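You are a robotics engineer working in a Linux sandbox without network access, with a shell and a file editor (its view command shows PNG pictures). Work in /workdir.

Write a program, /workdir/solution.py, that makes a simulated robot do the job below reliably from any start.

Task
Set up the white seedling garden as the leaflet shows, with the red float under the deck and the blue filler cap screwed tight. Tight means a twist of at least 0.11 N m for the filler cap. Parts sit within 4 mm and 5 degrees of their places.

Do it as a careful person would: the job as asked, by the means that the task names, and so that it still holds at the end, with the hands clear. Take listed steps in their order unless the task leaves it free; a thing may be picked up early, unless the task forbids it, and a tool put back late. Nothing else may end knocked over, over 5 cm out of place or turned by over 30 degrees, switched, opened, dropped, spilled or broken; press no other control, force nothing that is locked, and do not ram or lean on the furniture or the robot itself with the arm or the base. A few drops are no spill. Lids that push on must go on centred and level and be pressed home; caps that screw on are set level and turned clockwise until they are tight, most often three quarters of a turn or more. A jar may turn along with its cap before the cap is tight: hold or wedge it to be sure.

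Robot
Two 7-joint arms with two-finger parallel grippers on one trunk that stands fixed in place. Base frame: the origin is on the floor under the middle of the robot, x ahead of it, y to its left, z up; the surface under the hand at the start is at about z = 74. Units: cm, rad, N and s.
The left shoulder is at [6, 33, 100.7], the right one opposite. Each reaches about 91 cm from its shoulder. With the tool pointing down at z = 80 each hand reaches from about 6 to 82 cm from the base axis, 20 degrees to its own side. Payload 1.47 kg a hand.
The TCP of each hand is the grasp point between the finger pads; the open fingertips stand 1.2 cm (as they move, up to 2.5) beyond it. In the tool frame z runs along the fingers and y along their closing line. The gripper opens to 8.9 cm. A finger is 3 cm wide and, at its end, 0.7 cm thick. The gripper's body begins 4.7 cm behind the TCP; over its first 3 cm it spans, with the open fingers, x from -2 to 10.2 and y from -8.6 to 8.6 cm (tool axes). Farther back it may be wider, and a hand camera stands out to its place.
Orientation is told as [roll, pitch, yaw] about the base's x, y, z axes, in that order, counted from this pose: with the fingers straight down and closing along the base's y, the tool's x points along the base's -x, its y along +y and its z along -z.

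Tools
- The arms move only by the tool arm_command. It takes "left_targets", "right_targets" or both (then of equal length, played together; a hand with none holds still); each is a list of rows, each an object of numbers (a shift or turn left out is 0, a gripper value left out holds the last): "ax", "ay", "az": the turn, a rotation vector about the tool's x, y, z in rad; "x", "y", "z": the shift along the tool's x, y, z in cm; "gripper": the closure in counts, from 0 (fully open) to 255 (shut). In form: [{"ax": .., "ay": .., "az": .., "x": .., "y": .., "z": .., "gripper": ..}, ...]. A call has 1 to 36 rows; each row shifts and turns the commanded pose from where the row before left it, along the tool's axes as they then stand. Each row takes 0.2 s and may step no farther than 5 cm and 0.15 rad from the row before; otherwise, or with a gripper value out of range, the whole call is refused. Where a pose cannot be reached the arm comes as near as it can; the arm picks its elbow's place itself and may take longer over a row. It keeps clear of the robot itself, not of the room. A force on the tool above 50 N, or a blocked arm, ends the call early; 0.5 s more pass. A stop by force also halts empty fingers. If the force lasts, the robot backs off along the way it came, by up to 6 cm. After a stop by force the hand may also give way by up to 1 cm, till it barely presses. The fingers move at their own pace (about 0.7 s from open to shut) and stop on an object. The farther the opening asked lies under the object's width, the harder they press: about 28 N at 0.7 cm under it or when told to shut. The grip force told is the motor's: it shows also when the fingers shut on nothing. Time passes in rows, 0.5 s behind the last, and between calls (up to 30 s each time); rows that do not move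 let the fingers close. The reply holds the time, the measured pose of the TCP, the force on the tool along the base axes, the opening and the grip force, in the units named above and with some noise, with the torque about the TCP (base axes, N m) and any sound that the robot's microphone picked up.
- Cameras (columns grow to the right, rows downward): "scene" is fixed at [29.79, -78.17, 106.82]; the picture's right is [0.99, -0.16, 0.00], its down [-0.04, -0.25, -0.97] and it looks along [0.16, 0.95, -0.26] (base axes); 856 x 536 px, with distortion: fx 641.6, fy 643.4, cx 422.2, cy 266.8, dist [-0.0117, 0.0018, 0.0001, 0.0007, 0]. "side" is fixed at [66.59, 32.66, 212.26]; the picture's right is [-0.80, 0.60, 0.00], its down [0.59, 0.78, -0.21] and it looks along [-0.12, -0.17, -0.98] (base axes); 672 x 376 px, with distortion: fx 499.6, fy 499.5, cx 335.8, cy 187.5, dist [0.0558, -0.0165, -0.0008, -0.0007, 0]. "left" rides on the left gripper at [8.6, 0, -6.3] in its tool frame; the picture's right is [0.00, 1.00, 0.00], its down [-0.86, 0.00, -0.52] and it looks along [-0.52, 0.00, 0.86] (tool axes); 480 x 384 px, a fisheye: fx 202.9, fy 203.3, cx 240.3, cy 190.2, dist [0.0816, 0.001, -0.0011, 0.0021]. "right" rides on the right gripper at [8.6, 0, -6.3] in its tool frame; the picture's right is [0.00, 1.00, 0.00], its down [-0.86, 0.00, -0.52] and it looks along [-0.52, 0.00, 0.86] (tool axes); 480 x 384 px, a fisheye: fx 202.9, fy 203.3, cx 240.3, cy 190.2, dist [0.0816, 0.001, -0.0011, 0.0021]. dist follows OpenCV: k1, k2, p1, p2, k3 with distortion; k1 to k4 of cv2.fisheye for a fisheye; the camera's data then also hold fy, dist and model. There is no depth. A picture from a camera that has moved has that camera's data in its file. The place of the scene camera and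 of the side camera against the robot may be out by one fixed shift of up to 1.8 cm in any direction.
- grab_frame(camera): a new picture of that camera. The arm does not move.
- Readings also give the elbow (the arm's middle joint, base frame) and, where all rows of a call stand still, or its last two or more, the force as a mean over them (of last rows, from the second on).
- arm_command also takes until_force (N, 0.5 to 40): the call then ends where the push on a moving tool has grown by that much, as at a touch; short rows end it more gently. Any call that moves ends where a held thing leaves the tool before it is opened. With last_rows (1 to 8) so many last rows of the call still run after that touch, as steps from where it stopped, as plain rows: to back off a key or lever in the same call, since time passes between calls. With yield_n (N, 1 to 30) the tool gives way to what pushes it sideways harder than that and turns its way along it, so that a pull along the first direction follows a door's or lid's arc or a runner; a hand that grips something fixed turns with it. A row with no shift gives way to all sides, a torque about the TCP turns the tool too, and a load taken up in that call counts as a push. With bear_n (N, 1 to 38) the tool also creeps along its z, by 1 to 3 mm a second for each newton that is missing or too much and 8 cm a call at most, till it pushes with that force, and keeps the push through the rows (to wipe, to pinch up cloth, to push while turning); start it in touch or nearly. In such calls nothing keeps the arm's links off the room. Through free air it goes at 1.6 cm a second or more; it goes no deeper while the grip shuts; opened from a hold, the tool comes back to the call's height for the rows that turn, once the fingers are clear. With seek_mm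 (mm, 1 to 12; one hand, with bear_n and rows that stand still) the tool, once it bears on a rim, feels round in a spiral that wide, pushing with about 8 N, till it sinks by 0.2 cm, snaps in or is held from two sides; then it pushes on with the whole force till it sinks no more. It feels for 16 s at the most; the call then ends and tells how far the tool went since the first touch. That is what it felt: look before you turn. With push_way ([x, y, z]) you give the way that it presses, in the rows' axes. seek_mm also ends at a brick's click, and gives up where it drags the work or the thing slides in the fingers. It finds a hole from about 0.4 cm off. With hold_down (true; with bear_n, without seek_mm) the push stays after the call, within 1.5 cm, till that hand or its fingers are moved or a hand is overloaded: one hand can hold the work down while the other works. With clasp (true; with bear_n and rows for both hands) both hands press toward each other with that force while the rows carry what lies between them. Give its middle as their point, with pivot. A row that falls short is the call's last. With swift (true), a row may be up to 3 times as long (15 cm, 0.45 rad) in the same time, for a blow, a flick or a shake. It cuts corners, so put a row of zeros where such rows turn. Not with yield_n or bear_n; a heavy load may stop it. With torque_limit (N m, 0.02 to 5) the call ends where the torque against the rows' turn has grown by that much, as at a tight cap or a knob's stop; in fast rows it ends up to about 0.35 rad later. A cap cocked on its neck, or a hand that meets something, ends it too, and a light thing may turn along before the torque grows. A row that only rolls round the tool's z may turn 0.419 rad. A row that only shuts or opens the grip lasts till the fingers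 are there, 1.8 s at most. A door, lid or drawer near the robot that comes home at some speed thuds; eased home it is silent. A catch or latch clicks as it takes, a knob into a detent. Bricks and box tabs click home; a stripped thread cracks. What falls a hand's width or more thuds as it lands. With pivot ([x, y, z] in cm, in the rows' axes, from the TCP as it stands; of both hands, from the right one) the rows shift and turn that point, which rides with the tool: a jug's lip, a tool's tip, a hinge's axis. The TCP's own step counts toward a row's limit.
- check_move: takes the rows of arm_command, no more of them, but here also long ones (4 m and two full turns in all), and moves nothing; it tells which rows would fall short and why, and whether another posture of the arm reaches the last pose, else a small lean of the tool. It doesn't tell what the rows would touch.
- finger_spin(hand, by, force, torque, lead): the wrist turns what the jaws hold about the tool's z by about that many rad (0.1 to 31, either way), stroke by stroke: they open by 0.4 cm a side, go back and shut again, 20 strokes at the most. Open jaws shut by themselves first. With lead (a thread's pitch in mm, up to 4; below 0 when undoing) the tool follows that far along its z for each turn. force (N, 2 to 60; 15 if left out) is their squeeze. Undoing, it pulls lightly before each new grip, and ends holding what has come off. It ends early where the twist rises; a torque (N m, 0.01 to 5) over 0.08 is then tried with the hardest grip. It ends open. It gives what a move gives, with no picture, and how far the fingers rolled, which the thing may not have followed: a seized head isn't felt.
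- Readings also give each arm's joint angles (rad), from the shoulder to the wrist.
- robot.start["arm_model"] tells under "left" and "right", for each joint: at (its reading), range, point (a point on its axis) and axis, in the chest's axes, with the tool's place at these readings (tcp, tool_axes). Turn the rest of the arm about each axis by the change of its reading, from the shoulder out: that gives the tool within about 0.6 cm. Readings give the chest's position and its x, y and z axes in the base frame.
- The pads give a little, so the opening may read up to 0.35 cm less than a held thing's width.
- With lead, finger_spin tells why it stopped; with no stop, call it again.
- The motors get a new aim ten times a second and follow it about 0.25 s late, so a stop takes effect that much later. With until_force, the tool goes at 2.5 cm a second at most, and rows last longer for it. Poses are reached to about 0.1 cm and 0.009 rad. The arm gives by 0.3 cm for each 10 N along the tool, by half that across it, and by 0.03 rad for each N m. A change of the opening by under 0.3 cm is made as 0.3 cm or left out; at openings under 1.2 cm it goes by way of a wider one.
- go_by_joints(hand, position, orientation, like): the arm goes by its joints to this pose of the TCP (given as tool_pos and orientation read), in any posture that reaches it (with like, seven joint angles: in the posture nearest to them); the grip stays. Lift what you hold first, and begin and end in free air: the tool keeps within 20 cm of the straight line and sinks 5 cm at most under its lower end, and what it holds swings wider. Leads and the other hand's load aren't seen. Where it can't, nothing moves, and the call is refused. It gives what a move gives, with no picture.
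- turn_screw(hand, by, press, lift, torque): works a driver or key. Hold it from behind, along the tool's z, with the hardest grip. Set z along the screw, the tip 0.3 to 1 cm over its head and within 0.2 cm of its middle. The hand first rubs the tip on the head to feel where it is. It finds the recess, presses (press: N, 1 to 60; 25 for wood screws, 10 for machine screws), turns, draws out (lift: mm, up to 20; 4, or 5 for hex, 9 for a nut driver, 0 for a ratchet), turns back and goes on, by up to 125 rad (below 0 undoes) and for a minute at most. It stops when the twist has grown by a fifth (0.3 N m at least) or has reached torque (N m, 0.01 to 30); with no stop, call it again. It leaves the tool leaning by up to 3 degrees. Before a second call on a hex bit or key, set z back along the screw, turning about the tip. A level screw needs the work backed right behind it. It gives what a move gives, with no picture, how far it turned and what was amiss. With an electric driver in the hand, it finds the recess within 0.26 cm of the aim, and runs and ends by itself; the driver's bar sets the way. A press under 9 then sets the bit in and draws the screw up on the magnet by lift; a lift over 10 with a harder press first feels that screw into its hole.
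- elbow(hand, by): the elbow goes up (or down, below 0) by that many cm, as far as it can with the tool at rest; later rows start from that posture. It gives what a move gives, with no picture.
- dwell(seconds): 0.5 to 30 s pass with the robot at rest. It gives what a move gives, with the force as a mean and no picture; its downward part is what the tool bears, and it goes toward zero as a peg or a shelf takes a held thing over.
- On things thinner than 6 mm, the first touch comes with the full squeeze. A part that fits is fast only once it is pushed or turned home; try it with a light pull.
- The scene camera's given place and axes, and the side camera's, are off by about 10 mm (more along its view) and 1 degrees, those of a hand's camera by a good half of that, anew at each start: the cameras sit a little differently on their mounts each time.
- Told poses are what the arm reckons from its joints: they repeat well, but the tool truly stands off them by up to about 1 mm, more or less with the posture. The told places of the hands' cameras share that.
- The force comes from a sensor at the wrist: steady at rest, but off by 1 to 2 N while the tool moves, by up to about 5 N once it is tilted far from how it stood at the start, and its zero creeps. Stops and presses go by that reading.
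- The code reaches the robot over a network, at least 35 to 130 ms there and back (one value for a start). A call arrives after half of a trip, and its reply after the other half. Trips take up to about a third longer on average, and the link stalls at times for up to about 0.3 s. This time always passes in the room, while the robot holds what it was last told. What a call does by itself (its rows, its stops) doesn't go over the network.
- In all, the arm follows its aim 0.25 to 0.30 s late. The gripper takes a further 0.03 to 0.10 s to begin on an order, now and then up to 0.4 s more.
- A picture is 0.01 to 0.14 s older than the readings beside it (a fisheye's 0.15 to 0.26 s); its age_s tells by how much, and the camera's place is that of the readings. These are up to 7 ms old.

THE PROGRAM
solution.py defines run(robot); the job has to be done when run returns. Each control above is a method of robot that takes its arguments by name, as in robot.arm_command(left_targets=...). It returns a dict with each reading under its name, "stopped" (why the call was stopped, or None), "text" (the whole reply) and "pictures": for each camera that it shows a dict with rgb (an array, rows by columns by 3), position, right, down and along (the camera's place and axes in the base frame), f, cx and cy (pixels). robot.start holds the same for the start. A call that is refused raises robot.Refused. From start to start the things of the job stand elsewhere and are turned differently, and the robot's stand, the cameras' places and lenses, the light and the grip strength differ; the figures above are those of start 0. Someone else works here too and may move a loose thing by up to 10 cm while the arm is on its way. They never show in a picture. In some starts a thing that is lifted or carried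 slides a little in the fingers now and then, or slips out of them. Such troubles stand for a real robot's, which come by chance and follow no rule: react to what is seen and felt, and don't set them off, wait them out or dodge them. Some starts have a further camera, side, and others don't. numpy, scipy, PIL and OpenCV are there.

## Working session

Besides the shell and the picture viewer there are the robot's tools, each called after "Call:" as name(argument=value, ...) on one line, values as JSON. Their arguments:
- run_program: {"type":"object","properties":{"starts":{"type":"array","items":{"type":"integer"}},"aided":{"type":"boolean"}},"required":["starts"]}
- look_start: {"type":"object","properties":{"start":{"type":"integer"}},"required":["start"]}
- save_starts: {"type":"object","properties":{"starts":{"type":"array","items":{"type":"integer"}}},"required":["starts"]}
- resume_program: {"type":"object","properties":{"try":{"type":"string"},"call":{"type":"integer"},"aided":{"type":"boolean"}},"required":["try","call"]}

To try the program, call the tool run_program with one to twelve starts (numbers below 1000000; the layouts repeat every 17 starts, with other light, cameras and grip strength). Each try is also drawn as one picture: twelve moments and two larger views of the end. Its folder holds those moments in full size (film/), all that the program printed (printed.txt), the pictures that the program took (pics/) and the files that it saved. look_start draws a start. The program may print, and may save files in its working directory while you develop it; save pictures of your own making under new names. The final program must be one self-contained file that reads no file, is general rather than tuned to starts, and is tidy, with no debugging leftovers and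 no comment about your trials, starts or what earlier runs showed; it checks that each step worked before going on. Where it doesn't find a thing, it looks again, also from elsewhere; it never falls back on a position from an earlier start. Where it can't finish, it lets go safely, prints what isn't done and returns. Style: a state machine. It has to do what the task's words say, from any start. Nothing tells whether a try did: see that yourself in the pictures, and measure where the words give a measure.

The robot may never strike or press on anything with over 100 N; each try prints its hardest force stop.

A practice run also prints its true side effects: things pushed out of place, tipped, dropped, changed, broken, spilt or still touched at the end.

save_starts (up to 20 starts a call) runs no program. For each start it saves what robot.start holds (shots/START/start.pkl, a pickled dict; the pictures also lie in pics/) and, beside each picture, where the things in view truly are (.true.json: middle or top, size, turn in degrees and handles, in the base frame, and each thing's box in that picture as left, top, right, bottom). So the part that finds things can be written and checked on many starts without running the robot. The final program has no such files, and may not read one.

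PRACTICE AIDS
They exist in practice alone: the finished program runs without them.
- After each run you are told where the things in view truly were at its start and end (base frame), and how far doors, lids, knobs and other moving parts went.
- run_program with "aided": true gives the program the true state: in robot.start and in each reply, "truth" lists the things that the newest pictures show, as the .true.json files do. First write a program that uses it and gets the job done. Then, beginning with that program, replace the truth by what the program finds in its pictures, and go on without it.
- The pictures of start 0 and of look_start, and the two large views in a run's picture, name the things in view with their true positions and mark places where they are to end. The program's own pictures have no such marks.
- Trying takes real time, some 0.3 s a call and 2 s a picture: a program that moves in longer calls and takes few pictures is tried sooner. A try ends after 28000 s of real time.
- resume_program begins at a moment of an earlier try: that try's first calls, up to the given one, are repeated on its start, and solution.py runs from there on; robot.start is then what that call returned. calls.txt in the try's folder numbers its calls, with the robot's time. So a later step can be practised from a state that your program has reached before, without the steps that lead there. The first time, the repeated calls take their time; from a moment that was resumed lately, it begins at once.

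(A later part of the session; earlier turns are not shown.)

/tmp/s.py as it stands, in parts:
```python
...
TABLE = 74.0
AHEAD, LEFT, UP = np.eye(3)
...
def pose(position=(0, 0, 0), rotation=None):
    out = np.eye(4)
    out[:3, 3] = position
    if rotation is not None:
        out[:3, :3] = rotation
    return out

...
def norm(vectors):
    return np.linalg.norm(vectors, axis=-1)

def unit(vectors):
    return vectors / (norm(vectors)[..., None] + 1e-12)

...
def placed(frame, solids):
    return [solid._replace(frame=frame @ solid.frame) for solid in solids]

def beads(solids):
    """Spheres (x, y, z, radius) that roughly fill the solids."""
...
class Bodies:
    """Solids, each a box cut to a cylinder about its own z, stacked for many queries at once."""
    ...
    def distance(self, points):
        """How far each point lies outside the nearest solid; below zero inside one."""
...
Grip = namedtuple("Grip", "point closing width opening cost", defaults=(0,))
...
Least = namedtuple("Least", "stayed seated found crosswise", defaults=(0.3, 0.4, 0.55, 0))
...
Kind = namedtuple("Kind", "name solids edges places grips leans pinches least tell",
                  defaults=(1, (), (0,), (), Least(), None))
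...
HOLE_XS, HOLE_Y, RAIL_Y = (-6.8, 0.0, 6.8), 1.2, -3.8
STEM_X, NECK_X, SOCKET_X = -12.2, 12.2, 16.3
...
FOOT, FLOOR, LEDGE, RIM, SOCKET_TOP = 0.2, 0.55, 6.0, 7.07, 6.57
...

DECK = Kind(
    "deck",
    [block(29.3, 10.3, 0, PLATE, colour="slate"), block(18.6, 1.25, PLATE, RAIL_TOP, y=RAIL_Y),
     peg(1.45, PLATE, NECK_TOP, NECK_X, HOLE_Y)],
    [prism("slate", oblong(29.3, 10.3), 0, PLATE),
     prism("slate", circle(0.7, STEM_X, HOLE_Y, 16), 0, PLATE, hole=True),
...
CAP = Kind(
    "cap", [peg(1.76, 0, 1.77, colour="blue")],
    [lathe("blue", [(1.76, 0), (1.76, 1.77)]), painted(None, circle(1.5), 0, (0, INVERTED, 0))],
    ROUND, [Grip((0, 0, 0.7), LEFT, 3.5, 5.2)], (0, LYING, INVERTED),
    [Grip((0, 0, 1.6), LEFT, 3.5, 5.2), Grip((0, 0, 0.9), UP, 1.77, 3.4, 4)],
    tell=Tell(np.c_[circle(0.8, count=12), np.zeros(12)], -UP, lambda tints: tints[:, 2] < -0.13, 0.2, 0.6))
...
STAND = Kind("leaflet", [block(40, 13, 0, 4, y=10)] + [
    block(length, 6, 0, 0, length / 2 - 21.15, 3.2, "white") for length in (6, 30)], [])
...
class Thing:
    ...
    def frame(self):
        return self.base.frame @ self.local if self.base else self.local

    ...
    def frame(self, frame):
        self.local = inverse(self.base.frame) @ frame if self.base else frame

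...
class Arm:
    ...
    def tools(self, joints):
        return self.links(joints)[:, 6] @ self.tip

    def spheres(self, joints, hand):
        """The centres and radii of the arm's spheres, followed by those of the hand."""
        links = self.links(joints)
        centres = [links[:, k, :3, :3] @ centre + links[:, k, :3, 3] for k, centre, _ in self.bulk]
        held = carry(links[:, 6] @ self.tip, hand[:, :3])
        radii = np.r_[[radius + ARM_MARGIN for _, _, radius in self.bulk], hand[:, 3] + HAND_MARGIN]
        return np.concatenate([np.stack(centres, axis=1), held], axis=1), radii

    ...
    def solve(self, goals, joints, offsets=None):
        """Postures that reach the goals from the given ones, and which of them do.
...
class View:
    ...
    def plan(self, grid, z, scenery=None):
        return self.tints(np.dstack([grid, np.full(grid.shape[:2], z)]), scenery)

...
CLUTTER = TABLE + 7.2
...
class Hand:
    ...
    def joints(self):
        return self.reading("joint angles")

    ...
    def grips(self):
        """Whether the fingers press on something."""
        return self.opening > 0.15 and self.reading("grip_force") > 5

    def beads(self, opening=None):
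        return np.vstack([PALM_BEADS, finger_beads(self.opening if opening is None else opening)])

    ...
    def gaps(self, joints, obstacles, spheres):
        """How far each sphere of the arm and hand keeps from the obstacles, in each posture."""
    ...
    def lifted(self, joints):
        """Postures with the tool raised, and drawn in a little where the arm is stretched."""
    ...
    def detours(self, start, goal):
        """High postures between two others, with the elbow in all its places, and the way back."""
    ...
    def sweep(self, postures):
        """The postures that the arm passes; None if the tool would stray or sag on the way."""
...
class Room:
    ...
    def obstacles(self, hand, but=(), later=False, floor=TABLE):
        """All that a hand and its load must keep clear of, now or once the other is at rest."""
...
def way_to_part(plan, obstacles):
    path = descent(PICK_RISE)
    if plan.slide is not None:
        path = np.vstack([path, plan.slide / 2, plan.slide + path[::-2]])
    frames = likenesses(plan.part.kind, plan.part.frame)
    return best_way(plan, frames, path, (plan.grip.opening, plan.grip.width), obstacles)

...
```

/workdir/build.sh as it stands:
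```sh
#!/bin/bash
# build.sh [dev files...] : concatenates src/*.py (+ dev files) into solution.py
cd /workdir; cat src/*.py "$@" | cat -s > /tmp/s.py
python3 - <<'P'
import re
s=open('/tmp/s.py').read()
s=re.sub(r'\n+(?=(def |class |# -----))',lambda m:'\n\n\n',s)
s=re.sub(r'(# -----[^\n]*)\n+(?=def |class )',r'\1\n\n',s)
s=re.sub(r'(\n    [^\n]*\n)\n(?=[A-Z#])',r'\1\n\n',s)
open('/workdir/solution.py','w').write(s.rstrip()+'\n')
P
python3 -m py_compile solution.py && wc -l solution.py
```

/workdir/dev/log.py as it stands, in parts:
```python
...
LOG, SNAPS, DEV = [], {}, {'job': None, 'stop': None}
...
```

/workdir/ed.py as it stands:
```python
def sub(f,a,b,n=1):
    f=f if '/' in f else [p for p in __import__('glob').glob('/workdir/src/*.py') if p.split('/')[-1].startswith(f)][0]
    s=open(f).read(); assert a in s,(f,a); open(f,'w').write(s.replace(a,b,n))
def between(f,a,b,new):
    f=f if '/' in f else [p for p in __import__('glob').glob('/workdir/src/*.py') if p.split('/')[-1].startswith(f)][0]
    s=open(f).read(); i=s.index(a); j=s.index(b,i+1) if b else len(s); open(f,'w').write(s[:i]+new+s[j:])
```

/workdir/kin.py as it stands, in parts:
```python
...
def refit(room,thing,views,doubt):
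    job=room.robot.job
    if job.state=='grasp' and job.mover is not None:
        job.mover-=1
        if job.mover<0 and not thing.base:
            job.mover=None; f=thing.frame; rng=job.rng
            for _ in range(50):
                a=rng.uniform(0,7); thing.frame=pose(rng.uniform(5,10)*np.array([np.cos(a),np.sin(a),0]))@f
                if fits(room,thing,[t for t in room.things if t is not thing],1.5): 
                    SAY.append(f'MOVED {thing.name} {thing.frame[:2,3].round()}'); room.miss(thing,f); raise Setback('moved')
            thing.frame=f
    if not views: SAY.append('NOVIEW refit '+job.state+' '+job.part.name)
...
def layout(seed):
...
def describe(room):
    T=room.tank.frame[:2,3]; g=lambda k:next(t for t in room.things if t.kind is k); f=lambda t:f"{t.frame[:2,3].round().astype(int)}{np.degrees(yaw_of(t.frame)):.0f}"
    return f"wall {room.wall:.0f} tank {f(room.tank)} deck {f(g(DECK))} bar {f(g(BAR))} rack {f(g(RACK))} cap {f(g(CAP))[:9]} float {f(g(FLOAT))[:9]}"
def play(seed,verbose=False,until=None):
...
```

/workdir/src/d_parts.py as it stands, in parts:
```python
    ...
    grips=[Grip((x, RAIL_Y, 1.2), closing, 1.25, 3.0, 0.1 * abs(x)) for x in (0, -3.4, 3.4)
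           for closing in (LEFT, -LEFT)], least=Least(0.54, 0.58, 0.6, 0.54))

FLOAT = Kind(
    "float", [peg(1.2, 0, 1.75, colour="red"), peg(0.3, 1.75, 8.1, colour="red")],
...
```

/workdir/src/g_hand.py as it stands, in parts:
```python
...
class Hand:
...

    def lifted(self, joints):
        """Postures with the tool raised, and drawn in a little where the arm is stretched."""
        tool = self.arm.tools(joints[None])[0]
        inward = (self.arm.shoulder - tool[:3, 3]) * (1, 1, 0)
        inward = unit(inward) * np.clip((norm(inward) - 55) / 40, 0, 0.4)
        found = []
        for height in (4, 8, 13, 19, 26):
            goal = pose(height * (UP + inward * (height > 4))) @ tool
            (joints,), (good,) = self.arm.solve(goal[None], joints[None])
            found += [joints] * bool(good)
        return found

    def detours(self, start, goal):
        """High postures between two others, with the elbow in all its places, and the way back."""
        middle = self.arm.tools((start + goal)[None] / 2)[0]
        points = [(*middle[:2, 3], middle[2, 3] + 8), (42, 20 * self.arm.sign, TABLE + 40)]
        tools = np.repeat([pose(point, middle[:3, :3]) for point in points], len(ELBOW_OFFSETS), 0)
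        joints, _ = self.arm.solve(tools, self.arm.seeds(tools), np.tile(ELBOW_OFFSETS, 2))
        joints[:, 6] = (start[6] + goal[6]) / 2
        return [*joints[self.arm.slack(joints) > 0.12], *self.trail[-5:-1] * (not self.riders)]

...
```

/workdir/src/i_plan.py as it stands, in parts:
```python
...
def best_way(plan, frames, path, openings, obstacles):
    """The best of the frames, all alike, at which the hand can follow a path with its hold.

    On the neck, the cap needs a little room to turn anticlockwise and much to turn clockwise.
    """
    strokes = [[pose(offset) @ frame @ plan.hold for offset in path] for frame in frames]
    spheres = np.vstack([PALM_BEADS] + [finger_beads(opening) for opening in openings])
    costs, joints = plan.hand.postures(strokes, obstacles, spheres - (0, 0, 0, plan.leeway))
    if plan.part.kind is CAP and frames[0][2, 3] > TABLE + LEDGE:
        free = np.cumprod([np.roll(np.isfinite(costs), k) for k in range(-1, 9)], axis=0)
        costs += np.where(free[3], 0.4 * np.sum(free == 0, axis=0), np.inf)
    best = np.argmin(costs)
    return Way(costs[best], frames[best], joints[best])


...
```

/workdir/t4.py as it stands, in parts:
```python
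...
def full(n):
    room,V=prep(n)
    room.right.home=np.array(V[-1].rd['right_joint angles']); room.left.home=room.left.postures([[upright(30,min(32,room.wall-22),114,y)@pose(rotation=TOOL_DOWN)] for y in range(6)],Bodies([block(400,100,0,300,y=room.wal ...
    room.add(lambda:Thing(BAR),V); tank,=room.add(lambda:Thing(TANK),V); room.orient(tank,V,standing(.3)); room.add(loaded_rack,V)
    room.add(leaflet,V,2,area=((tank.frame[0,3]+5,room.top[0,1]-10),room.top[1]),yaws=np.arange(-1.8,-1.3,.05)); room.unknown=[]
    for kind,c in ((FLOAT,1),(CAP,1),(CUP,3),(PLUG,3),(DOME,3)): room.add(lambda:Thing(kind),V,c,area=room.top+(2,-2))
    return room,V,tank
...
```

```bash
cd /workdir && cat > k2.py <<'E'
from kin import *
room,job=layout(0); P(room.right.arm.limits.T, room.left.arm.limits.T)
for seed in (248,290,297):
    room,job=play(seed,until=lambda j:any('no clear way' in s for s in SAY))
    hand=job.hand; P(seed,describe(room),job.part.name,job.part.frame[:2,3],job.step.name,'tilt',np.arcsin(job.plan.hold[2,0]))
    P(' now',hand.joints,hand.frame[:3,3])
    way=way_to_part(job.plan,room.obstacles(hand,[job.part])); P(' goal',way.joints,hand.arm.tools(way.joints[None])[0][:3,3],'cost',way.cost)
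    near=room.obstacles(hand); wide=room.obstacles(hand,floor=CLUTTER); sp=hand.beads()
    for q in [hand.joints,*hand.lifted(hand.joints),way.joints,*hand.lifted(way.joints)]:
        g=hand.gaps(q[None],near,sp)[0]; w=hand.gaps(q[None],wide,sp)[0]; P('   ',q,hand.arm.tools(q[None])[0][:3,3],g[:14].min().round(1),g[:14].argmin(),g[14:].min().round(1),w[14:].min().round(1))
E
python3 k2.py
```

```text
[[-3.05 -2.02 -3.05 -0.05 -3.05 -1.66 -3.05]
 [ 3.05  2.06  3.05  3.16  3.05  3.11  3.05]] [[-3.05 -2.02 -3.05 -0.05 -3.05 -1.66 -3.05]
 [ 3.05  2.06  3.05  3.16  3.05  3.11  3.05]]
248 wall 65 tank [64  4]-93 deck [64  4]-93 bar [51  4]85 rack [ 56 -25]-86 cap [65 -8]-9 float [66 16]-9 dome [88.51 31.2 ] dome at the float's end tilt 0.7799999999990106
 now [ 0.29  0.43  0.1   1.75  0.51  0.62 -1.09] [65.08  4.34 92.3 ]
 goal [-0.15  1.    0.19  1.08  0.6   0.48 -1.07] [87.65 31.7  87.46] cost 0.3327571193095117
    [ 0.29  0.43  0.1   1.75  0.51  0.62 -1.09] [65.08  4.34 92.3 ] 18.9 13 4.7 4.7
    [ 0.3   0.38  0.08  1.7   0.48  0.71 -1.03] [65.08  4.34 96.3 ] 19.7 0 8.6 8.6
    [ 0.3   0.28  0.07  1.74  0.46  0.78 -1.01] [ 63.16   5.27 100.3 ] 19.7 0 12.6 12.6
    [ 0.29  0.2   0.06  1.7   0.43  0.89 -0.96] [ 61.96   5.85 105.3 ] 19.7 0 17.6 17.6
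    [ 0.29  0.13  0.05  1.62  0.4   1.03 -0.9 ] [ 60.52   6.55 111.3 ] 19.7 0 23.7 23.7
    [ 0.28  0.1   0.04  1.47  0.37  1.21 -0.84] [ 58.83   7.37 118.3 ] 19.6 5 30.8 30.8
    [-0.15  1.    0.19  1.08  0.6   0.48 -1.07] [87.65 31.7  87.46] 13.0 13 0.8 0.8
    [-0.14  0.94  0.16  1.07  0.58  0.54 -1.02] [87.65 31.7  91.46] 13.6 6 0.7 0.7
    [-0.16  0.75  0.18  1.29  0.61  0.52 -1.04] [84.45 31.75 95.46] 13.5 6 4.1 4.1
    [-0.17  0.62  0.16  1.36  0.6   0.57 -1.  ] [ 82.45  31.78 100.46] 13.8 6 8.2 8.2
    [-0.17  0.49  0.14  1.4   0.57  0.66 -0.94] [ 80.05  31.82 106.46] 14.1 6 12.3 12.3
    [-0.17  0.37  0.11  1.39  0.53  0.78 -0.87] [ 77.25  31.87 113.46] 14.4 6 18.1 18.1
290 wall 55 tank [62 -3]-90 deck [62 -3]-90 bar [49  0]88 rack [ 51 -29]-86 cap [ 63 -15] float [63  9]-9 net cup [83.84 29.51] net cup in the middle tilt -0.44999999999951695
 now [ 0.63  0.8   0.    1.11  0.02  1.08 -0.15] [62.65 -9.36 90.01]
 goal [-0.08  1.02  0.09  0.85  0.31  0.99  2.18] [83.4  29.95 88.79] cost 0.6126453262034661
    [ 0.63  0.8   0.    1.11  0.02  1.08 -0.15] [62.65 -9.36 90.01] 18.3 13 5.7 5.7
    [ 0.63  0.79  0.    1.02  0.02  1.19 -0.15] [62.65 -9.36 94.01] 19.7 0 9.7 9.7
    [ 0.63  0.62  0.    1.18  0.02  1.19 -0.15] [60.13 -7.47 98.01] 19.7 0 13.9 13.9
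    [ 0.63  0.54  0.    1.17  0.02  1.29 -0.15] [ 58.55  -6.3  103.01] 19.7 0 17.9 17.9
    [ 0.63  0.47  0.    1.1   0.02  1.42 -0.15] [ 56.66  -4.88 109.01] 18.7 5 23.1 23.1
    [ 0.63  0.44  0.    0.93  0.02  1.62 -0.14] [ 54.45  -3.24 116.01] 18.4 5 29.8 29.8
    [-0.08  1.02  0.09  0.85  0.31  0.99  2.18] [83.4  29.95 88.79] 4.7 6 1.1 1.1
    [-0.08  1.01  0.08  0.75  0.29  1.09  2.21] [83.4  29.95 92.79] 4.7 6 0.6 0.6
    [-0.09  0.79  0.08  1.03  0.31  1.04  2.19] [80.2  30.07 96.79] 4.7 6 2.9 2.9
    [-0.1   0.68  0.08  1.06  0.31  1.11  2.21] [ 78.2   30.15 101.79] 4.7 6 5.9 5.9
    [-0.11  0.58  0.08  1.05  0.31  1.22  2.24] [ 75.81  30.25 107.79] 4.7 6 9.6 9.6
    [-0.12  0.52  0.08  0.94  0.3   1.38  2.28] [ 73.01  30.36 114.79] 4.7 6 13.7 13.7
297 wall 60 tank [51  1]82 deck [51  1]82 bar [37  2]86 rack [ 38 -29]-97 cap [52 14]82 float [ 49 -11] dome [70.29 28.69] dome in the middle tilt 0.14999999999984884
 now [ 0.72  0.4   0.    1.66 -0.    1.09 -1.5 ] [49.27 -5.26 91.85]
 goal [ 0.01  0.77  0.01  1.2   0.13  1.25 -2.12] [70.39 28.88 87.26] cost 0.6401419240204589
    [ 0.72  0.4   0.    1.66 -0.    1.09 -1.5 ] [49.27 -5.26 91.85] 19.7 0 4.6 4.6
    [ 0.72  0.37  0.    1.58 -0.    1.19 -1.5 ] [49.27 -5.26 95.85] 19.7 0 8.5 8.5
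    [ 0.72  0.33  0.    1.52 -0.    1.29 -1.5 ] [48.86 -4.89 99.85] 19.7 0 12.5 12.5
    [ 0.72  0.32  0.    1.4  -0.    1.42 -1.5 ] [ 48.6   -4.66 104.85] 19.7 0 17.5 17.5
    [ 0.72  0.35  0.    1.19 -0.    1.61 -1.5 ] [ 48.29  -4.39 110.85] 19.7 0 23.5 23.5
    [ 0.72  0.49  0.    0.74 -0.    1.9  -1.5 ] [ 47.93  -4.07 117.85] 19.7 0 24.7 24.7
    [ 0.01  0.77  0.01  1.2   0.13  1.25 -2.12] [70.39 28.88 87.26] 4.0 13 1.3 1.3
    [ 0.01  0.74  0.01  1.12  0.13  1.35 -2.11] [70.39 28.88 91.26] 6.7 13 0.5 0.5
    [ 0.01  0.64  0.01  1.18  0.13  1.4  -2.1 ] [68.49 29.   95.26] 10.7 13 1.0 1.0
    [ 0.01  0.59  0.01  1.12  0.12  1.51 -2.09] [ 67.3   29.07 100.26] 11.9 5 4.5 4.5
    [ 0.    0.56  0.01  0.98  0.12  1.67 -2.07] [ 65.87  29.16 106.26] 11.8 5 8.3 8.3
```

```bash
cd /workdir && cat > k2.py <<'E'
from kin import *
for seed in (248,290,297):
    room,job=play(seed,until=lambda j:any('no clear way' in s for s in SAY))
    hand=job.hand
    way=way_to_part(job.plan,room.obstacles(hand,[job.part]))
    near=room.obstacles(hand); sp=hand.beads(); L=[way.joints,*hand.lifted(way.joints)]
    e=hand.gaps(way.joints[None],near,sp)[0]; allowed=np.minimum(np.r_[np.zeros(14),np.full(len(sp),1.2)],e-.3)
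    P(seed,[ (t.frame[:2,3].round(1)) for t in room.things if t.kind is STAND])
    for k in range(1,len(L)):
        J=hand.sweep([L[0],L[k]]); g=hand.gaps(J,near,sp); i,j=np.unravel_index((g-allowed).argmin(),g.shape)
        c=hand.arm.spheres(J[i][None],sp)[0][0][j]; t=min(room.things,key=lambda t:Bodies(placed(t.frame,t.kind.solids)).distance(c[None])[0])
        P('  ',k,'gap',g[i,j].round(2),'allowed',allowed[j].round(2),'sphere',j-14,sp[j-14],c,t.name,'min',g.min().round(2))
E
python3 k2.py
```

```text
248 [array([77.9,  5.3]), array([ 77.6, -51.8])]
   1 gap 0.68 allowed 1.14 sphere 17 [1.1  3.65 1.6  0.4 ] [87.49 27.58 90.53] sheet min 0.68
   2 gap 0.67 allowed 1.14 sphere 17 [1.1  3.65 1.6  0.4 ] [86.59 27.57 89.88] sheet min 0.67
   3 gap 0.65 allowed 1.14 sphere 17 [1.1  3.65 1.6  0.4 ] [86.63 27.55 90.26] sheet min 0.65
   4 gap 0.63 allowed 1.14 sphere 17 [1.1  3.65 1.6  0.4 ] [86.85 27.53 90.09] sheet min 0.63
   5 gap 0.61 allowed 1.14 sphere 17 [1.1  3.65 1.6  0.4 ] [86.93 27.52 90.55] sheet min 0.61
290 [array([74.1,  2.8]), array([ 77.4, -56.5])]
   1 gap 0.65 allowed 1.2 sphere 28 [-1.1  -3.65  0.85  0.4 ] [81.78 26.41 92.5 ] sheet min 0.6
   2 gap 0.51 allowed 1.2 sphere 27 [-1.1  -3.65  1.6   0.4 ] [80.83 26.23 91.35] sheet min 0.51
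   3 gap 0.52 allowed 1.2 sphere 27 [-1.1  -3.65  1.6   0.4 ] [80.98 26.24 91.43] sheet min 0.52
   4 gap 0.51 allowed 1.2 sphere 27 [-1.1  -3.65  1.6   0.4 ] [80.93 26.26 92.24] sheet min 0.51
   5 gap 0.49 allowed 1.2 sphere 27 [-1.1  -3.65  1.6   0.4 ] [81.1  26.27 92.52] sheet min 0.49
297 [array([65.3,  1.9]), array([ 66.6, -54.3])]
   1 gap 0.45 allowed 1.2 sphere 42 [ 0.   -6.37 -5.25  1.6 ] [76.31 26.37 96.45] sheet min 0.45
   2 gap 0.23 allowed 1.2 sphere 42 [ 0.   -6.37 -5.25  1.6 ] [75.25 26.44 97.48] sheet min 0.23
   3 gap 0.2 allowed 1.2 sphere 42 [ 0.   -6.37 -5.25  1.6 ] [75.39 26.43 97.94] sheet min 0.2
   4 gap 0.15 allowed 1.2 sphere 42 [ 0.   -6.37 -5.25  1.6 ] [75.8  26.4  97.54] sheet min 0.15
```

```bash
cd /workdir && cp -r src src_046 && python3 - <<'E'
from ed import *
sub('i','''        free = np.cumprod([np.roll(np.isfinite(costs), k) for k in range(-1, 9)], axis=0)
''','''        free = np.cumprod([np.isfinite(np.roll(costs, k)) & (abs(np.roll(wrist, k) - wrist) < np.pi)
                           for k in range(-1, 9)], axis=0)
''')
sub('i','''    if plan.part.kind is CAP and frames[0][2, 3] > TABLE + LEDGE:
''','''    if plan.part.kind is CAP and frames[0][2, 3] > TABLE + LEDGE:
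        wrist = joints[:, 6]
''')
between('g','    def lifted(self, joints):','    def detours(','''    def lifted(self, joints):
        """Postures with the tool raised: a little aside, or drawn in where the arm is stretched."""
        tool = self.arm.tools(joints[None])[0]
        inward = (self.arm.shoulder - tool[:3, 3]) * (1, 1, 0)
        inward = unit(inward) * np.clip((norm(inward) - 55) / 40, 0, 0.4)
        shifts = [(0, y, 4) for y in (0, -3, 3)] + [height * (UP + inward) for height in (8, 13, 19, 26)]
        goals = np.array([pose(shift) @ tool for shift in shifts])
        joints, good = self.arm.solve(goals, np.tile(joints, (len(goals), 1)))
        return list(joints[good])

''')
sub('d','''           for closing in (LEFT, -LEFT)], least=Least(0.54, 0.58, 0.6, 0.54))''','''           for closing in (LEFT, -LEFT)]
    + [Grip((NECK_X, HOLE_Y, 0.6), closing, 2.9, 4.5, 8) for closing in (AHEAD, -AHEAD)],
    least=Least(0.54, 0.58, 0.6, 0.54))''')
E
cat ed.py; sed -i "s/if job.mover<0 and not thing.base:/if job.mover<0 and not thing.base and thing.floor<TABLE+1:/" kin.py; cat > k3.py <<'E'
from kin import *
for s in sys.argv[1:]: play(int(s.strip('v')),'v' in s)
E
(python3 k3.py 218v 316 317 224 231 247 > k0.txt &) ; python3 k3.py 248 290 297 267 277 296 > k1.txt; sleep 10; cut -c1-300 k0.txt k1.txt
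```

```text
def sub(f,a,b,n=1):
    f=f if '/' in f else [p for p in __import__('glob').glob('/workdir/src/*.py') if p.split('/')[-1].startswith(f)][0]
    s=open(f).read(); assert a in s,(f,a); open(f,'w').write(s.replace(a,b,n))
def between(f,a,b,new):
    f=f if '/' in f else [p for p in __import__('glob').glob('/workdir/src/*.py') if p.split('/')[-1].startswith(f)][0]
    s=open(f).read(); i=s.index(a); j=s.index(b,i+1) if b else len(s); open(f,'w').write(s[:i]+new+s[j:])
approach float right [ 49.1 -20.4] 0.15 []
218 FAIL strokes 0 ['No hand has a way to take the deck from where it seems to be.'] wall 65 tank [74  4]86 deck [49 -1]-89 bar [61  5]87 rack [ 65 -25]-81 cap [ 46 -27] float [ 49 -20] 6s
316 FAIL strokes 0 ['No hand has a way to take the deck from where it seems to be.'] wall 55 tank [74 -5]95 deck [50 -6]-84 bar [63 -5]96 rack [ 66 -31]-82 cap [ 45 -35] float [ 49 -32] 5s
317 FAIL strokes 0 ['No hand has a way to take the deck from where it seems to be.'] wall 65 tank [74  4]87 deck [49  2]-89 bar [61  5]91 rack [ 62 -23]-88 cap [ 44 -20] float [ 50 -19] 7s
224 OK  strokes 5 ['MOVED net cup [82. 41.]', 'draw lamp bar']  30s
231 OK  strokes 5 ['MOVED dome [62. 26.]']  24s
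247 OK  strokes 5 ['MOVED plug [69. 11.]']  22s
248 OK  strokes 5   23s
290 OK  strokes 5   23s
297 OK  strokes 5 ['MOVED net cup [47. 51.]']  24s
267 OK  strokes 5 ['MOVED net cup [62. 45.]']  20s
277 OK  strokes 5 ['MOVED cap [ 44. -17.]']  19s
296 OK  strokes 5 ['MOVED net cup [79. 17.]']  21s
```

```bash
cd /workdir && sed -n '/APPROACH t=.* deck/,/RELEASE/p' runs/046_start227/trace.txt | cut -c1-190 | head -40; sed -i 's/Grip((NECK_X, HOLE_Y, 0.6)/Grip((NECK_X, HOLE_Y, 1.25)/' src/d_parts.py; (python3 k3.py 218v > k0.txt &) ; python3 k3.py 316 317; head -3 k0.txt; tail -1 k0.txt
```

```text
[84] APPROACH t=146 deck [50.8   5.12] left tilt 0.15
  go left [72.18  8.41 90.24] q [ 0.33  0.83 -0.03  1.04  0.21  1.16  2.1 ] dq 0.06 dp 0.08 w 8.0 7.1s 
  pic 24
  go left [73.05  5.62 90.9 ] q [ 0.29  0.9   0.09  0.93  0.14  1.18 -0.98] dq 0.06 dp 0.07 w 8.0 4.5s 
  pic 25
    fit tank 0.88 636 d [-0.04 -0.05 -0.    0.    0.   -0.15]
  arm  [73.05,5.63,90.84] m[ 0.    0.01 -0.06] F [-0.1,0.0,0.8] T [0.02,-0.01,0.0] w 3.04 g 0.0 el 25.2 1.6s 
  go left [47.    4.9  86.89] q [ 0.45  0.15  0.12  2.19  0.15  0.71 -0.99] dq 0.07 dp 0.10 w 3.04 2.3s 
  pic 26
    fit deck 0.84 262 d [-0.05 -0.11  0.    0.    0.    0.29]
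[94] GRASP t=165
  arm  [46.82,4.95,85.36] m[-0.06  0.03 -0.03] F [0.2,0.0,0.6] T [0.01,0.04,-0.01] w 3.04 g 0.1 el 27.91 1.1s 
  arm {'until_force': 4.0} [46.89,4.91,81.39] m[ 0.01 -0.01  0.  ] F [0.0,0.1,0.5] T [0.0,0.02,0.0] w 3.04 g 0.1 el 26.51 2.3s 
  pic 27
    fit deck 0.83 490 d [ 0.   -0.01  0.    0.    0.   -0.03]
  arm {'until_force': 4.0} [46.86,4.89,77.86] m[-0.01 -0.03 -0.03] F [0.2,-0.2,0.7] T [0.06,0.03,0.0] w 3.04 g 0.0 el 25.39 2.4s 
  pic 28
    fit deck 0.82 659 d [-0.    0.    0.    0.    0.    0.01]
  arm  [46.86,4.89,77.89] m[-0.02 -0.03  0.  ] F [0.3,-0.2,0.7] T [0.06,0.05,-0.01] w 3.04 g 0.0 el 25.39 1.2s 
  arm  [46.85,4.9,77.89] m[-0.03 -0.02  0.  ] F [-0.1,0.0,0.9] T [-0.15,0.09,-0.06] w 1.2 g 27.7 el 25.39 1.3s 
  arm  [46.77,4.96,86.92] m[-0.08  0.06  0.03] F [0.1,0.0,-0.9] T [0.02,0.07,-0.01] w 1.2 g 28.0 el 28.11 1.5s 
[104] CARRY t=177
  go left [46.74  4.92 90.94] q [ 0.5   0.08  0.06  2.14  0.15  0.83 -0.98] dq 0.00 dp 0.04 w 1.2 1.1s 
  go left [52.43  4.94 90.6 ] q [ 0.46  0.25  0.04  1.94  0.15  0.88 -1.07] dq 0.00 dp 0.03 w 1.2 1.1s 
  go left [58.11  4.95 90.27] q [ 0.42  0.41  0.04  1.7   0.14  0.96 -1.14] dq 0.01 dp 0.08 w 1.2 1.2s 
  go left [63.8   4.97 89.93] q [ 0.38  0.6   0.04  1.42  0.13  1.06 -1.19] dq 0.01 dp 0.03 w 1.2 1.2s 
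  go left [69.48  4.98 89.59] q [ 0.35  0.84  0.04  1.03  0.12  1.22 -1.24] dq 0.03 dp 0.05 w 1.2 1.3s 
[109] AIM t=183
  pic 29
    fit deck 0.66 125 d [-0.03 -0.05 -0.02 -0.3  -0.12 -0.1 ]
    best deck 0.66 126 d [-0.02 -0.05 -0.03 -0.37 -0.12 -0.11] lean 0.01
  arm {'until_force': 4.0} [69.34,4.95,87.21] m[-0.09 -0.   -0.06] F [0.1,-0.1,-0.6] T [0.05,0.06,0.0] w 1.2 g 27.9 el 24.2 2.4s 
  pic 30
    fit deck 0.71 264 d [-0.03 -0.05 -0.02 -0.26 -0.2  -0.12]
    best deck 0.71 264 d [-0.03 -0.05 -0.02 -0.26 -0.19 -0.12] lean 0.00
  arm {'until_force': 4.0} [69.37,4.97,87.23] m[-0.06  0.02 -0.04] F [0.1,-0.1,-0.6] T [0.05,0.05,0.01] w 1.2 g 27.9 el 24.2 2.0s 
[115] SEAT t=190
  arm {'until_force': 4.0} [69.43,4.91,83.87] m[-0.   -0.04  0.4 ] F [0.3,0.0,1.0] T [0.19,0.06,0.01] w 1.2 g 28.9 el 23.98 4.6s stopped in row 19): the force on the tool changed by as much 
  arm {'bear_n': 6} [69.45,4.9,83.87] m[ 0.02 -0.01  0.  ] F [-1.3,0.4,4.1] T [0.13,0.01,0.0] w 1.2 g 27.7 el 23.98 2.3s 
  arm  [69.44,4.91,83.88] m[-0.01  0.01  0.01] F [-0.2,-0.2,0.9] T [-0.12,-0.17,-0.04] w 1.2 g 28.3 el 24.0 0.9s 
316 OK  strokes 9 ['draw lamp bar']  48s
317 OK  strokes 5 ['MOVED cap [ 44. -26.]']  30s
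approach float right [ 49.1 -20.4] 0.15 []
approach deck left [48.8 -1.2] 0.00 []
approach filler cap left [ 46.3 -26.7] 0.15 []
218 OK  strokes 5 ['MOVED plug [86. 55.]', 'draw lamp bar']  44s
```

```bash
cd /workdir && cat > dev/neck.py <<'E'
DECK.grips[:] = DECK.grips[-2:]
DEV['stop'] = lambda job, name: name == 'choose' and 'filler cap' in job.room.placed
E
./build.sh dev/log.py dev/neck.py
```

```text
2332 solution.py
```

Call:
run_program(starts=[238,249,244,253], aided=true)

```text
start 238: the program ran to its end; ended at 522 s after 272 calls; force stops 0; side effects: none; picture: runs/047_start238/film.png
truly, at the start (base frame, cm): garden tank middle [57.1, -2.5, 77.5], turned 82.0 degrees; level float middle [35.6, -22.7, 78.1], turned -84.0 degrees; garden deck middle [33.3, -1.2, 75.1], turned -85.0 degrees; net cup middle [55.5, 36.4, 76.5], turned -81.0 degrees; seedling plug middle [31.8, 20.7, 76.6], turned -78.0 degrees; clear dome middle [39.5, 22.6, 76.3], turned 67.0 degrees; kale marker middle [47.8, -28.1, 77.5], turned -93.0 degrees; net cup middle [49.4, 26.0, 76.5], turned 179.0 degrees; seedling plug middle [62.0, 40.7, 76.6], turned 84.0 degrees; clear dome middle [62.8, 34.4, 76.3], turned 95.0 degrees; basil marker middle [52.8, -28.4, 77.5], turned -93.0 degrees; net cup middle [57.2, 26.1, 76.5], turned -52.0 degrees; seedling plug middle [71.7, 27.9, 76.6], turned 22.0 degrees; clear dome middle [59.0, 48.3, 76.3], turned 87.0 degrees; chard marker middle [42.9, -27.9, 77.5], turned -93.0 degrees; lamp post middle [59.6, -26.0, 83.5], turned -93.0 degrees
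truly, at the end (base frame, cm): garden tank middle [57.0, -2.4, 77.5], turned 82.0 degrees; level float middle [54.1, -14.4, 78.7], turned -139.0 degrees; garden deck middle [57.3, -3.0, 80.5], turned 81.0 degrees; net cup middle [55.5, 36.4, 76.5], turned -81.0 degrees; seedling plug middle [31.8, 20.7, 76.6], turned -78.0 degrees; clear dome middle [39.5, 22.6, 76.3], turned 67.0 degrees; kale marker middle [47.8, -28.1, 77.5], turned -93.0 degrees; net cup middle [49.4, 26.0, 76.5], turned 179.0 degrees; seedling plug middle [62.0, 40.7, 76.6], turned 84.0 degrees; clear dome middle [62.8, 34.4, 76.3], turned 95.0 degrees; basil marker middle [52.8, -28.4, 77.5], turned -93.0 degrees; net cup middle [57.2, 26.1, 76.5], turned -52.0 degrees; seedling plug middle [71.7, 27.9, 76.6], turned 22.0 degrees; clear dome middle [59.0, 48.3, 76.3], turned 87.0 degrees; chard marker middle [42.9, -27.9, 77.5], turned -93.0 degrees; lamp post middle [59.6, -26.0, 83.5], turned -93.0 degrees
The deck is nowhere to be seen.

start 249: the program ran to its end; ended at 357 s after 223 calls; force stops 0; side effects: none; picture: runs/047_start249/film.png
truly, at the start (base frame, cm): garden tank middle [68.5, 5.6, 77.5], turned -85.0 degrees; level float middle [47.8, -23.5, 78.1], turned -86.0 degrees; garden deck middle [44.0, 0.1, 75.1], turned 88.0 degrees; net cup middle [70.9, 29.7, 76.5], turned -70.0 degrees; seedling plug middle [65.7, 44.9, 76.6], turned 165.0 degrees; clear dome middle [51.2, 44.1, 76.3], turned 73.0 degrees; kale marker middle [58.6, -22.1, 77.5], turned -85.0 degrees; net cup middle [42.6, 28.0, 76.5], turned -80.0 degrees; seedling plug middle [44.4, 20.9, 76.6], turned -165.0 degrees; clear dome middle [41.3, 40.3, 76.3], turned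 61.0 degrees; basil marker middle [63.6, -21.7, 77.5], turned -85.0 degrees; net cup middle [72.4, 52.9, 76.5], turned 92.0 degrees; seedling plug middle [52.6, 32.2, 76.6], turned 17.0 degrees; clear dome middle [57.6, 52.4, 76.3], turned 107.0 degrees; chard marker middle [53.6, -22.6, 77.5], turned -85.0 degrees; lamp post middle [69.9, -18.5, 83.5], turned -85.0 degrees
truly, at the end (base frame, cm): garden tank middle [68.6, 5.6, 77.5], turned -85.0 degrees; level float middle [68.7, 17.8, 78.7], turned -65.0 degrees; garden deck middle [68.6, 5.6, 81.1], turned -85.0 degrees; net cup middle [70.9, 29.7, 76.5], turned -70.0 degrees; seedling plug middle [65.7, 44.9, 76.6], turned 165.0 degrees; clear dome middle [51.2, 44.1, 76.3], turned 73.0 degrees; kale marker middle [58.6, -22.1, 77.5], turned -85.0 degrees; net cup middle [42.6, 28.0, 76.5], turned -80.0 degrees; seedling plug middle [44.4, 20.9, 76.6], turned -165.0 degrees; clear dome middle [41.3, 40.3, 76.3], turned 61.0 degrees; basil marker middle [63.6, -21.7, 77.5], turned -85.0 degrees; net cup middle [72.4, 52.9, 76.5], turned 92.0 degrees; seedling plug middle [52.6, 32.2, 76.6], turned 17.0 degrees; clear dome middle [57.6, 52.4, 76.3], turned 107.0 degrees; chard marker middle [53.6, -22.6, 77.5], turned -85.0 degrees; lamp post middle [69.9, -18.5, 83.5], turned -85.0 degrees

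start 244: the program ran to its end; ended at 333 s after 209 calls; force stops 0; side effects: none; picture: runs/047_start244/film.png
truly, at the start (base frame, cm): garden tank middle [73.2, 4.8, 77.5], turned -90.0 degrees; level float middle [45.2, -14.5, 78.1], turned -16.0 degrees; garden deck middle [50.7, 5.2, 75.1], turned -83.0 degrees; net cup middle [49.5, 33.4, 76.5], turned -163.0 degrees; seedling plug middle [52.9, 56.2, 76.6], turned -163.0 degrees; clear dome middle [65.2, 38.3, 76.3], turned -80.0 degrees; kale marker middle [59.3, -20.3, 77.5], turned -92.0 degrees; net cup middle [84.1, 43.4, 76.5], turned -158.0 degrees; seedling plug middle [73.4, 36.9, 76.6], turned -158.0 degrees; clear dome middle [53.3, 24.9, 76.3], turned 7.0 degrees; basil marker middle [64.3, -20.5, 77.5], turned -92.0 degrees; net cup middle [74.3, 27.5, 76.5], turned 96.0 degrees; seedling plug middle [64.8, 31.2, 76.6], turned -88.0 degrees; clear dome middle [54.6, 46.1, 76.3], turned 119.0 degrees; chard marker middle [54.3, -20.2, 77.5], turned -92.0 degrees; lamp post middle [71.0, -18.0, 83.5], turned -92.0 degrees
truly, at the end (base frame, cm): garden tank middle [73.3, 4.8, 77.5], turned -90.0 degrees; level float middle [74.5, 16.9, 78.7], turned -61.0 degrees; garden deck middle [73.3, 4.8, 81.1], turned -90.0 degrees; net cup middle [49.5, 33.4, 76.5], turned -163.0 degrees; seedling plug middle [52.9, 56.2, 76.6], turned -163.0 degrees; clear dome middle [65.2, 38.3, 76.3], turned -80.0 degrees; kale marker middle [59.3, -20.3, 77.5], turned -92.0 degrees; net cup middle [84.1, 43.4, 76.5], turned -158.0 degrees; seedling plug middle [73.4, 36.9, 76.6], turned -158.0 degrees; clear dome middle [53.3, 24.9, 76.3], turned 7.0 degrees; basil marker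 middle [64.3, -20.5, 77.5], turned -92.0 degrees; net cup middle [74.3, 27.5, 76.5], turned 96.0 degrees; seedling plug middle [64.8, 31.2, 76.6], turned -88.0 degrees; clear dome middle [54.6, 46.1, 76.3], turned 119.0 degrees; chard marker middle [54.3, -20.2, 77.5], turned -92.0 degrees; lamp post middle [71.0, -18.0, 83.5], turned -92.0 degrees

start 253: the program ran to its end; ended at 360 s after 230 calls; force stops 0; side effects: none; picture: runs/047_start253/film.png
truly, at the start (base frame, cm): garden tank middle [68.0, -7.9, 77.5], turned -87.0 degrees; level float middle [81.9, -31.0, 78.1], turned 82.0 degrees; garden deck middle [43.3, -13.3, 75.1], turned -90.0 degrees; net cup middle [69.3, 16.5, 76.5], turned 159.0 degrees; seedling plug middle [62.7, 34.3, 76.6], turned 91.0 degrees; clear dome middle [47.7, 23.5, 76.3], turned -73.0 degrees; kale marker middle [57.2, -32.5, 77.5], turned -90.0 degrees; net cup middle [57.6, 22.9, 76.5], turned -21.0 degrees; seedling plug middle [45.5, 35.1, 76.6], turned 1.0 degrees; clear dome middle [69.1, 27.4, 76.3], turned -146.0 degrees; basil marker middle [62.2, -32.4, 77.5], turned -90.0 degrees; net cup middle [39.8, 26.1, 76.5], turned 99.0 degrees; seedling plug middle [82.6, 36.1, 76.6], turned 90.0 degrees; clear dome middle [43.3, 44.5, 76.3], turned -72.0 degrees; chard marker middle [52.2, -32.5, 77.5], turned -90.0 degrees; lamp post middle [68.8, -29.7, 83.5], turned -90.0 degrees
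truly, at the end (base frame, cm): garden tank middle [68.1, -7.9, 77.5], turned -87.0 degrees; level float middle [68.6, 4.3, 78.7], turned 84.0 degrees; garden deck middle [68.1, -7.9, 81.1], turned -87.0 degrees; net cup middle [69.3, 16.5, 76.5], turned 159.0 degrees; seedling plug middle [62.7, 34.3, 76.6], turned 91.0 degrees; clear dome middle [47.7, 23.5, 76.3], turned -73.0 degrees; kale marker middle [57.2, -32.5, 77.5], turned -90.0 degrees; net cup middle [57.6, 22.9, 76.5], turned -21.0 degrees; seedling plug middle [45.5, 35.1, 76.6], turned 1.0 degrees; clear dome middle [69.1, 27.4, 76.3], turned -146.0 degrees; basil marker middle [62.2, -32.4, 77.5], turned -90.0 degrees; net cup middle [39.8, 26.1, 76.5], turned 99.0 degrees; seedling plug middle [82.6, 36.1, 76.6], turned 90.0 degrees; clear dome middle [43.3, 44.5, 76.3], turned -72.0 degrees; chard marker middle [52.2, -32.5, 77.5], turned -90.0 degrees; lamp post middle [68.8, -29.7, 83.5], turned -90.0 degrees
```

```bash
cd /workdir && ./sum.py 047; grep -l "leant\|hardest" runs/047_*/trace.txt; sed -n '/APPROACH t=.* deck/,/RELEASE/p' runs/047_start238/trace.txt | cut -c1-200 | head -70
```

```text
== 047_start238
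  106 AIM p29 deck right tilt 0.00: fit deck 0.39 85 d [0.01 -0.11 -0.11 -1.76 3.53 0.87] e [0.4 -0.2 0.1]
  106 AIM p29 deck right tilt 0.00: SAY Setback: the deck seems to have slid in the fingers
  109 EXAMINE deck right tilt 0.00
  154 CHEC p42 deck right tilt 0.00: DOUBT deck 3
  154 CHEC p42 deck right tilt 0.00: SAY Setback: the deck isn't in its seat
  163 SEAR p48 deck right tilt 0.00: PIN deck True [57.2 -3.25 80.24] lean 0.40 e [0. -0.2 0.1]
  181 CHOO p48 deck right tilt 0.00: SAY No hand has a way to take the deck from where it seems to be.
  181 SEAR p54 deck right tilt 0.00: PIN deck False [56.84 -2.36 74.75] lean 0.00
  181 SEAR p60 deck right tilt 0.00: PIN deck False [75.34 56.97 74.81] lean 0.42
  181 SEAR p76 deck right tilt 0.00: SAY The deck is nowhere to be seen.
  271 FINI p76 deck right tilt 0.00: SAY Not done: deck, filler cap, net cup at the float's end, net cup in the middle, net cup at the cap's end, p
  deck right tilt 0.00: 3 tries
== 047_start244
== 047_start249
  deck right tilt 0.15: 2 tries
== 047_start253
  deck right tilt 0.00: 3 tries
[81] APPROACH t=125 deck [33.3  -1.35] right tilt 0.00
  go right [57.38 -4.38 90.8 ] q [ 0.52  0.45 -0.02  1.62  0.02  1.07  1.91] dq 0.02 dp 0.06 w 8.0 6.7s 
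  pic 24
  go right [57.86 -1.04 90.8 ] q [ 0.53  0.52  0.03  1.5  -0.02  1.12 -0.56] dq 0.03 dp 0.05 w 8.0 3.9s 
  pic 25
    fit tank 0.87 637 d [-0.02 -0.02 -0.    0.    0.    0.04] e [ 0.  -0.2  0. ]
  arm  [57.86,-1.07,90.82] m[-0.   -0.03  0.02] F [-0.1,-0.1,0.3] T [0.0,0.0,0.0] w 4.52 g 0.1 el -23.2 1.7s 
  go right [ 35.62 -13.39  86.72] q [ 0.59 -0.23 -0.    2.6   0.    0.78  0.49] dq 0.00 dp 0.01 w 4.52 2.1s 
  pic 26
    fit deck 0.88 269 d [-0.02 -0.01  0.    0.    0.    0.01] e [-0.  -0.1  0. ]
[91] GRASP t=143
  arm  [35.63,-13.41,85.18] m[ 0.02 -0.04 -0.04] F [0.0,0.1,0.0] T [-0.04,0.01,0.0] w 4.52 g 0.0 el -33.31 1.1s 
  arm {'until_force': 4.0} [35.58,-13.39,81.2] m[-0.03 -0.02 -0.02] F [-0.1,0.3,0.5] T [-0.05,-0.02,0.0] w 4.52 g 0.1 el -31.51 2.2s 
  pic 27
    fit deck 0.88 505 d [ 0.   -0.01  0.    0.    0.   -0.04] e [-0.  -0.1  0. ]
  arm {'until_force': 4.0} [35.61,-13.42,77.72] m[ 0.02 -0.04 -0.  ] F [-0.2,0.2,0.4] T [-0.03,-0.03,0.0] w 4.52 g 0.1 el -29.72 2.2s 
  pic 28
    fit deck 0.86 675 d [ 0.   -0.01  0.    0.    0.   -0.04] e [-0.  -0.1  0. ]
  arm  [35.63,-13.41,77.75] m[ 0.06 -0.03  0.03] F [-0.4,0.2,0.5] T [-0.04,-0.05,0.0] w 4.52 g 0.0 el -29.72 1.0s 
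  arm  [35.56,-13.35,77.74] m[-0.01  0.03  0.02] F [-0.2,0.1,0.4] T [0.04,-0.02,0.03] w 2.79 g 25.4 el -29.72 1.1s 
  arm  [35.53,-13.3,86.69] m[-0.03  0.05 -0.05] F [0.1,0.4,-1.0] T [-0.22,-0.04,-0.01] w 2.79 g 25.8 el -33.67 1.5s 
[101] CARRY t=154
  go right [ 35.58 -10.32  90.71] q [ 0.6  -0.24  0.06  2.48  0.01  0.91  0.55] dq 0.00 dp 0.04 w 2.79 1.3s 
  go right [41.1  -5.34 90.39] q [ 0.64  0.    0.03  2.23 -0.01  0.91 -0.15] dq 0.02 dp 0.06 w 2.79 1.6s 
  go right [46.62 -0.36 90.07] q [ 0.61  0.24  0.08  1.95 -0.02  0.96 -0.85] dq 0.05 dp 0.06 w 2.79 1.7s 
  go right [52.15  4.61 89.76] q [ 0.68  0.48  0.    1.6  -0.    1.06 -1.58] dq 0.01 dp 0.04 w 2.79 1.6s 
  go right [57.67  9.59 89.44] q [ 0.67  0.79  0.04  1.1  -0.03  1.25 -2.3 ] dq 0.04 dp 0.11 w 2.79 1.7s 
[106] AIM t=162
  pic 29
    fit deck 0.39 85 d [ 0.01 -0.11 -0.11 -1.76  3.53  0.87] e [ 0.4 -0.2  0.1]
    best deck 0.54 123 d [-0.13 -0.16 -0.09 -1.92  8.85  1.1 ] lean 0.16 e [ 0.2 -0.2 -0.1]
SAY Setback: the deck seems to have slid in the fingers
[108] RECOVER t=163
  arm {'until_force': 8} [57.76,9.62,92.41] m[ 0.08  0.05 -0.01] F [-0.2,0.3,-1.0] T [0.12,-0.02,-0.01] w 2.79 g 26.1 el -17.81 2.5s 
[109] EXAMINE t=166
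  pic 30
  go left [ 55.79  20.16 102.71] q [-0.13  0.07  0.12  1.91  0.69  1.22  1.36] dq 0.04 dp 0.04 w 8.87 2.0s 
  pic 31
  go left [ 51.28  19.43 102.71] q [ 0.02 -0.18  0.02  2.2   0.75  1.04  1.51] dq 0.02 dp 0.03 w 8.87 1.4s 
  pic 32
  go left [ 30.  32. 114.] q [ 0.04 -0.76 -0.    2.17  0.    1.72  1.9 ] dq 0.01 dp 0.03 w 8.87 2.6s 
  go left [ 34.85   2.08 102.71] q [ 1.06 -0.51 -0.07  2.53 -0.73  0.76 -1.9 ] dq 0.00 dp 0.03 w 8.87 5.1s 
  pic 33
  go left [ 30.  32. 114.] q [ 0.03 -0.76  0.01  2.17  0.01  1.73 -2.11] dq 0.02 dp 0.07 w 8.87 2.2s 
    fit deck 0.50 482 d [-0.22 -0.11  0.14 -1.53  7.57  1.45] e [ 0.3 -0.1 -0.1]
    best deck 0.51 493 d [-0.23 -0.12  0.16 -1.42  7.77  1.64] lean 0.14 e [ 0.2 -0.1 -0.1]
    fit tank 0.78 700 d [ 0.09  0.16 -0.    0.    0.   -0.11] e [-0.1 -0.1  0. ]
[122] CARRY t=184
  go right [57.32  9.84 89.55] q [ 0.73  0.7   0.    1.26 -0.14  1.11 -2.23] dq 0.02 dp 0.04 w 2.79 8.6s 
[123] AIM t=192
  pic 34
    fit deck 0.69 152 d [-0.1  -0.06 -0.12  0.21  1.2   0.94] e [ 0.1 -0.1  0. ]
    best deck 0.69 153 d [-0.12 -0.06 -0.1   0.28  1.24  1.04] lean 0.02 e [ 0.1 -0.1  0. ]
  arm {'until_force': 4.0} [57.27,9.9,87.13] m[0.02 0.   0.01] F [-0.2,0.7,-0.3] T [0.08,0.01,-0.01] w 2.79 g 26.1 el -17.49 2.6s 
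  pic 35
    fit deck 0.67 295 d [-0.1  -0.05 -0.11  0.3   1.18  1.09] e [ 0.2 -0.2  0.1]
    best deck 0.68 300 d [-0.11 -0.04 -0.1   0.35  1.2   1.14] lean 0.00 e [ 0.2 -0.2  0.1]
  arm {'until_force': 4.0} [57.26,9.88,87.1] m[ 0.01 -0.01 -0.03] F [-0.4,0.6,-0.4] T [0.09,-0.01,-0.02] w 2.79 g 26.2 el -17.49 1.8s 
[129] SEAT t=199
  arm {'until_force': 4.0} [57.29,9.88,84.4] m[ 0.04 -0.01  1.07] F [0.2,-1.0,-1.0] T [-0.02,-0.04,0.08] w 2.79 g 26.5 el -17.11 3.8s stopped in row 16d): the force on the tool changed by as much as w
  arm {'bear_n': 6} [57.38,9.86,84.27] m[ 0.09 -0.02 -0.13] F [0.1,-2.5,4.3] T [-0.19,-0.04,0.1] w 2.79 g 25.8 el -17.11 2.2s 
  arm  [57.34,9.87,84.28] m[-0.04  0.01  0.01] F [0.8,-1.6,1.9] T [-0.12,0.03,0.06] w 2.79 g 26.1 el -17.11 0.9s 
  arm  [57.25,10.03,88.75] m[-0.09  0.16 -0.13] F [0.0,-0.1,-0.9] T [0.19,0.01,-0.01] w 2.79 g 25.2 el -17.8 2.6s 
[133] AIM t=208
  pic 36
    fit deck 0.28 63 d [-0.11 -0.02 -0.21  0.26  0.38 -0.08] e [ 0.6 -0.1  0.2]
    best deck 0.46 102 d [-0.02 -0.06 -0.38 -0.14  6.78  0.27] lean 0.10 e [ 0.1 -0.1  0.2]
  arm {'until_force': 4.0} [57.39,9.96,87.24] m[ 0.04 -0.02 -0.01] F [-0.5,0.0,-0.8] T [0.17,-0.06,-0.01] w 2.79 g 26.1 el -17.51 1.9s 
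  pic 37
    fit deck 0.39 178 d [-0.18 -0.07 -0.17 -0.36  5.31  0.42] e [ 0.3 -0.1 -0.1]
```

```bash
cd /workdir && python3 - <<'E'
from ed import *
sub('d','''    + [Grip((NECK_X, HOLE_Y, 1.25), closing, 2.9, 4.5, 8) for closing in (AHEAD, -AHEAD)],
''','''    + [Grip((NECK_X, HOLE_Y, 1.25), closing, 2.9, 4.5, 8) for closing in (BALANCE, -BALANCE)],
''')
sub('d','''DECK = Kind(
''','''# The deck is taken by its rail, or else by its neck, along the line to its centre of mass.
BALANCE = unit(np.array([11.7, 2.2, 0.0]))
DECK = Kind(
''')
E
./build.sh dev/log.py dev/neck.py
```

```text
2334 solution.py
```

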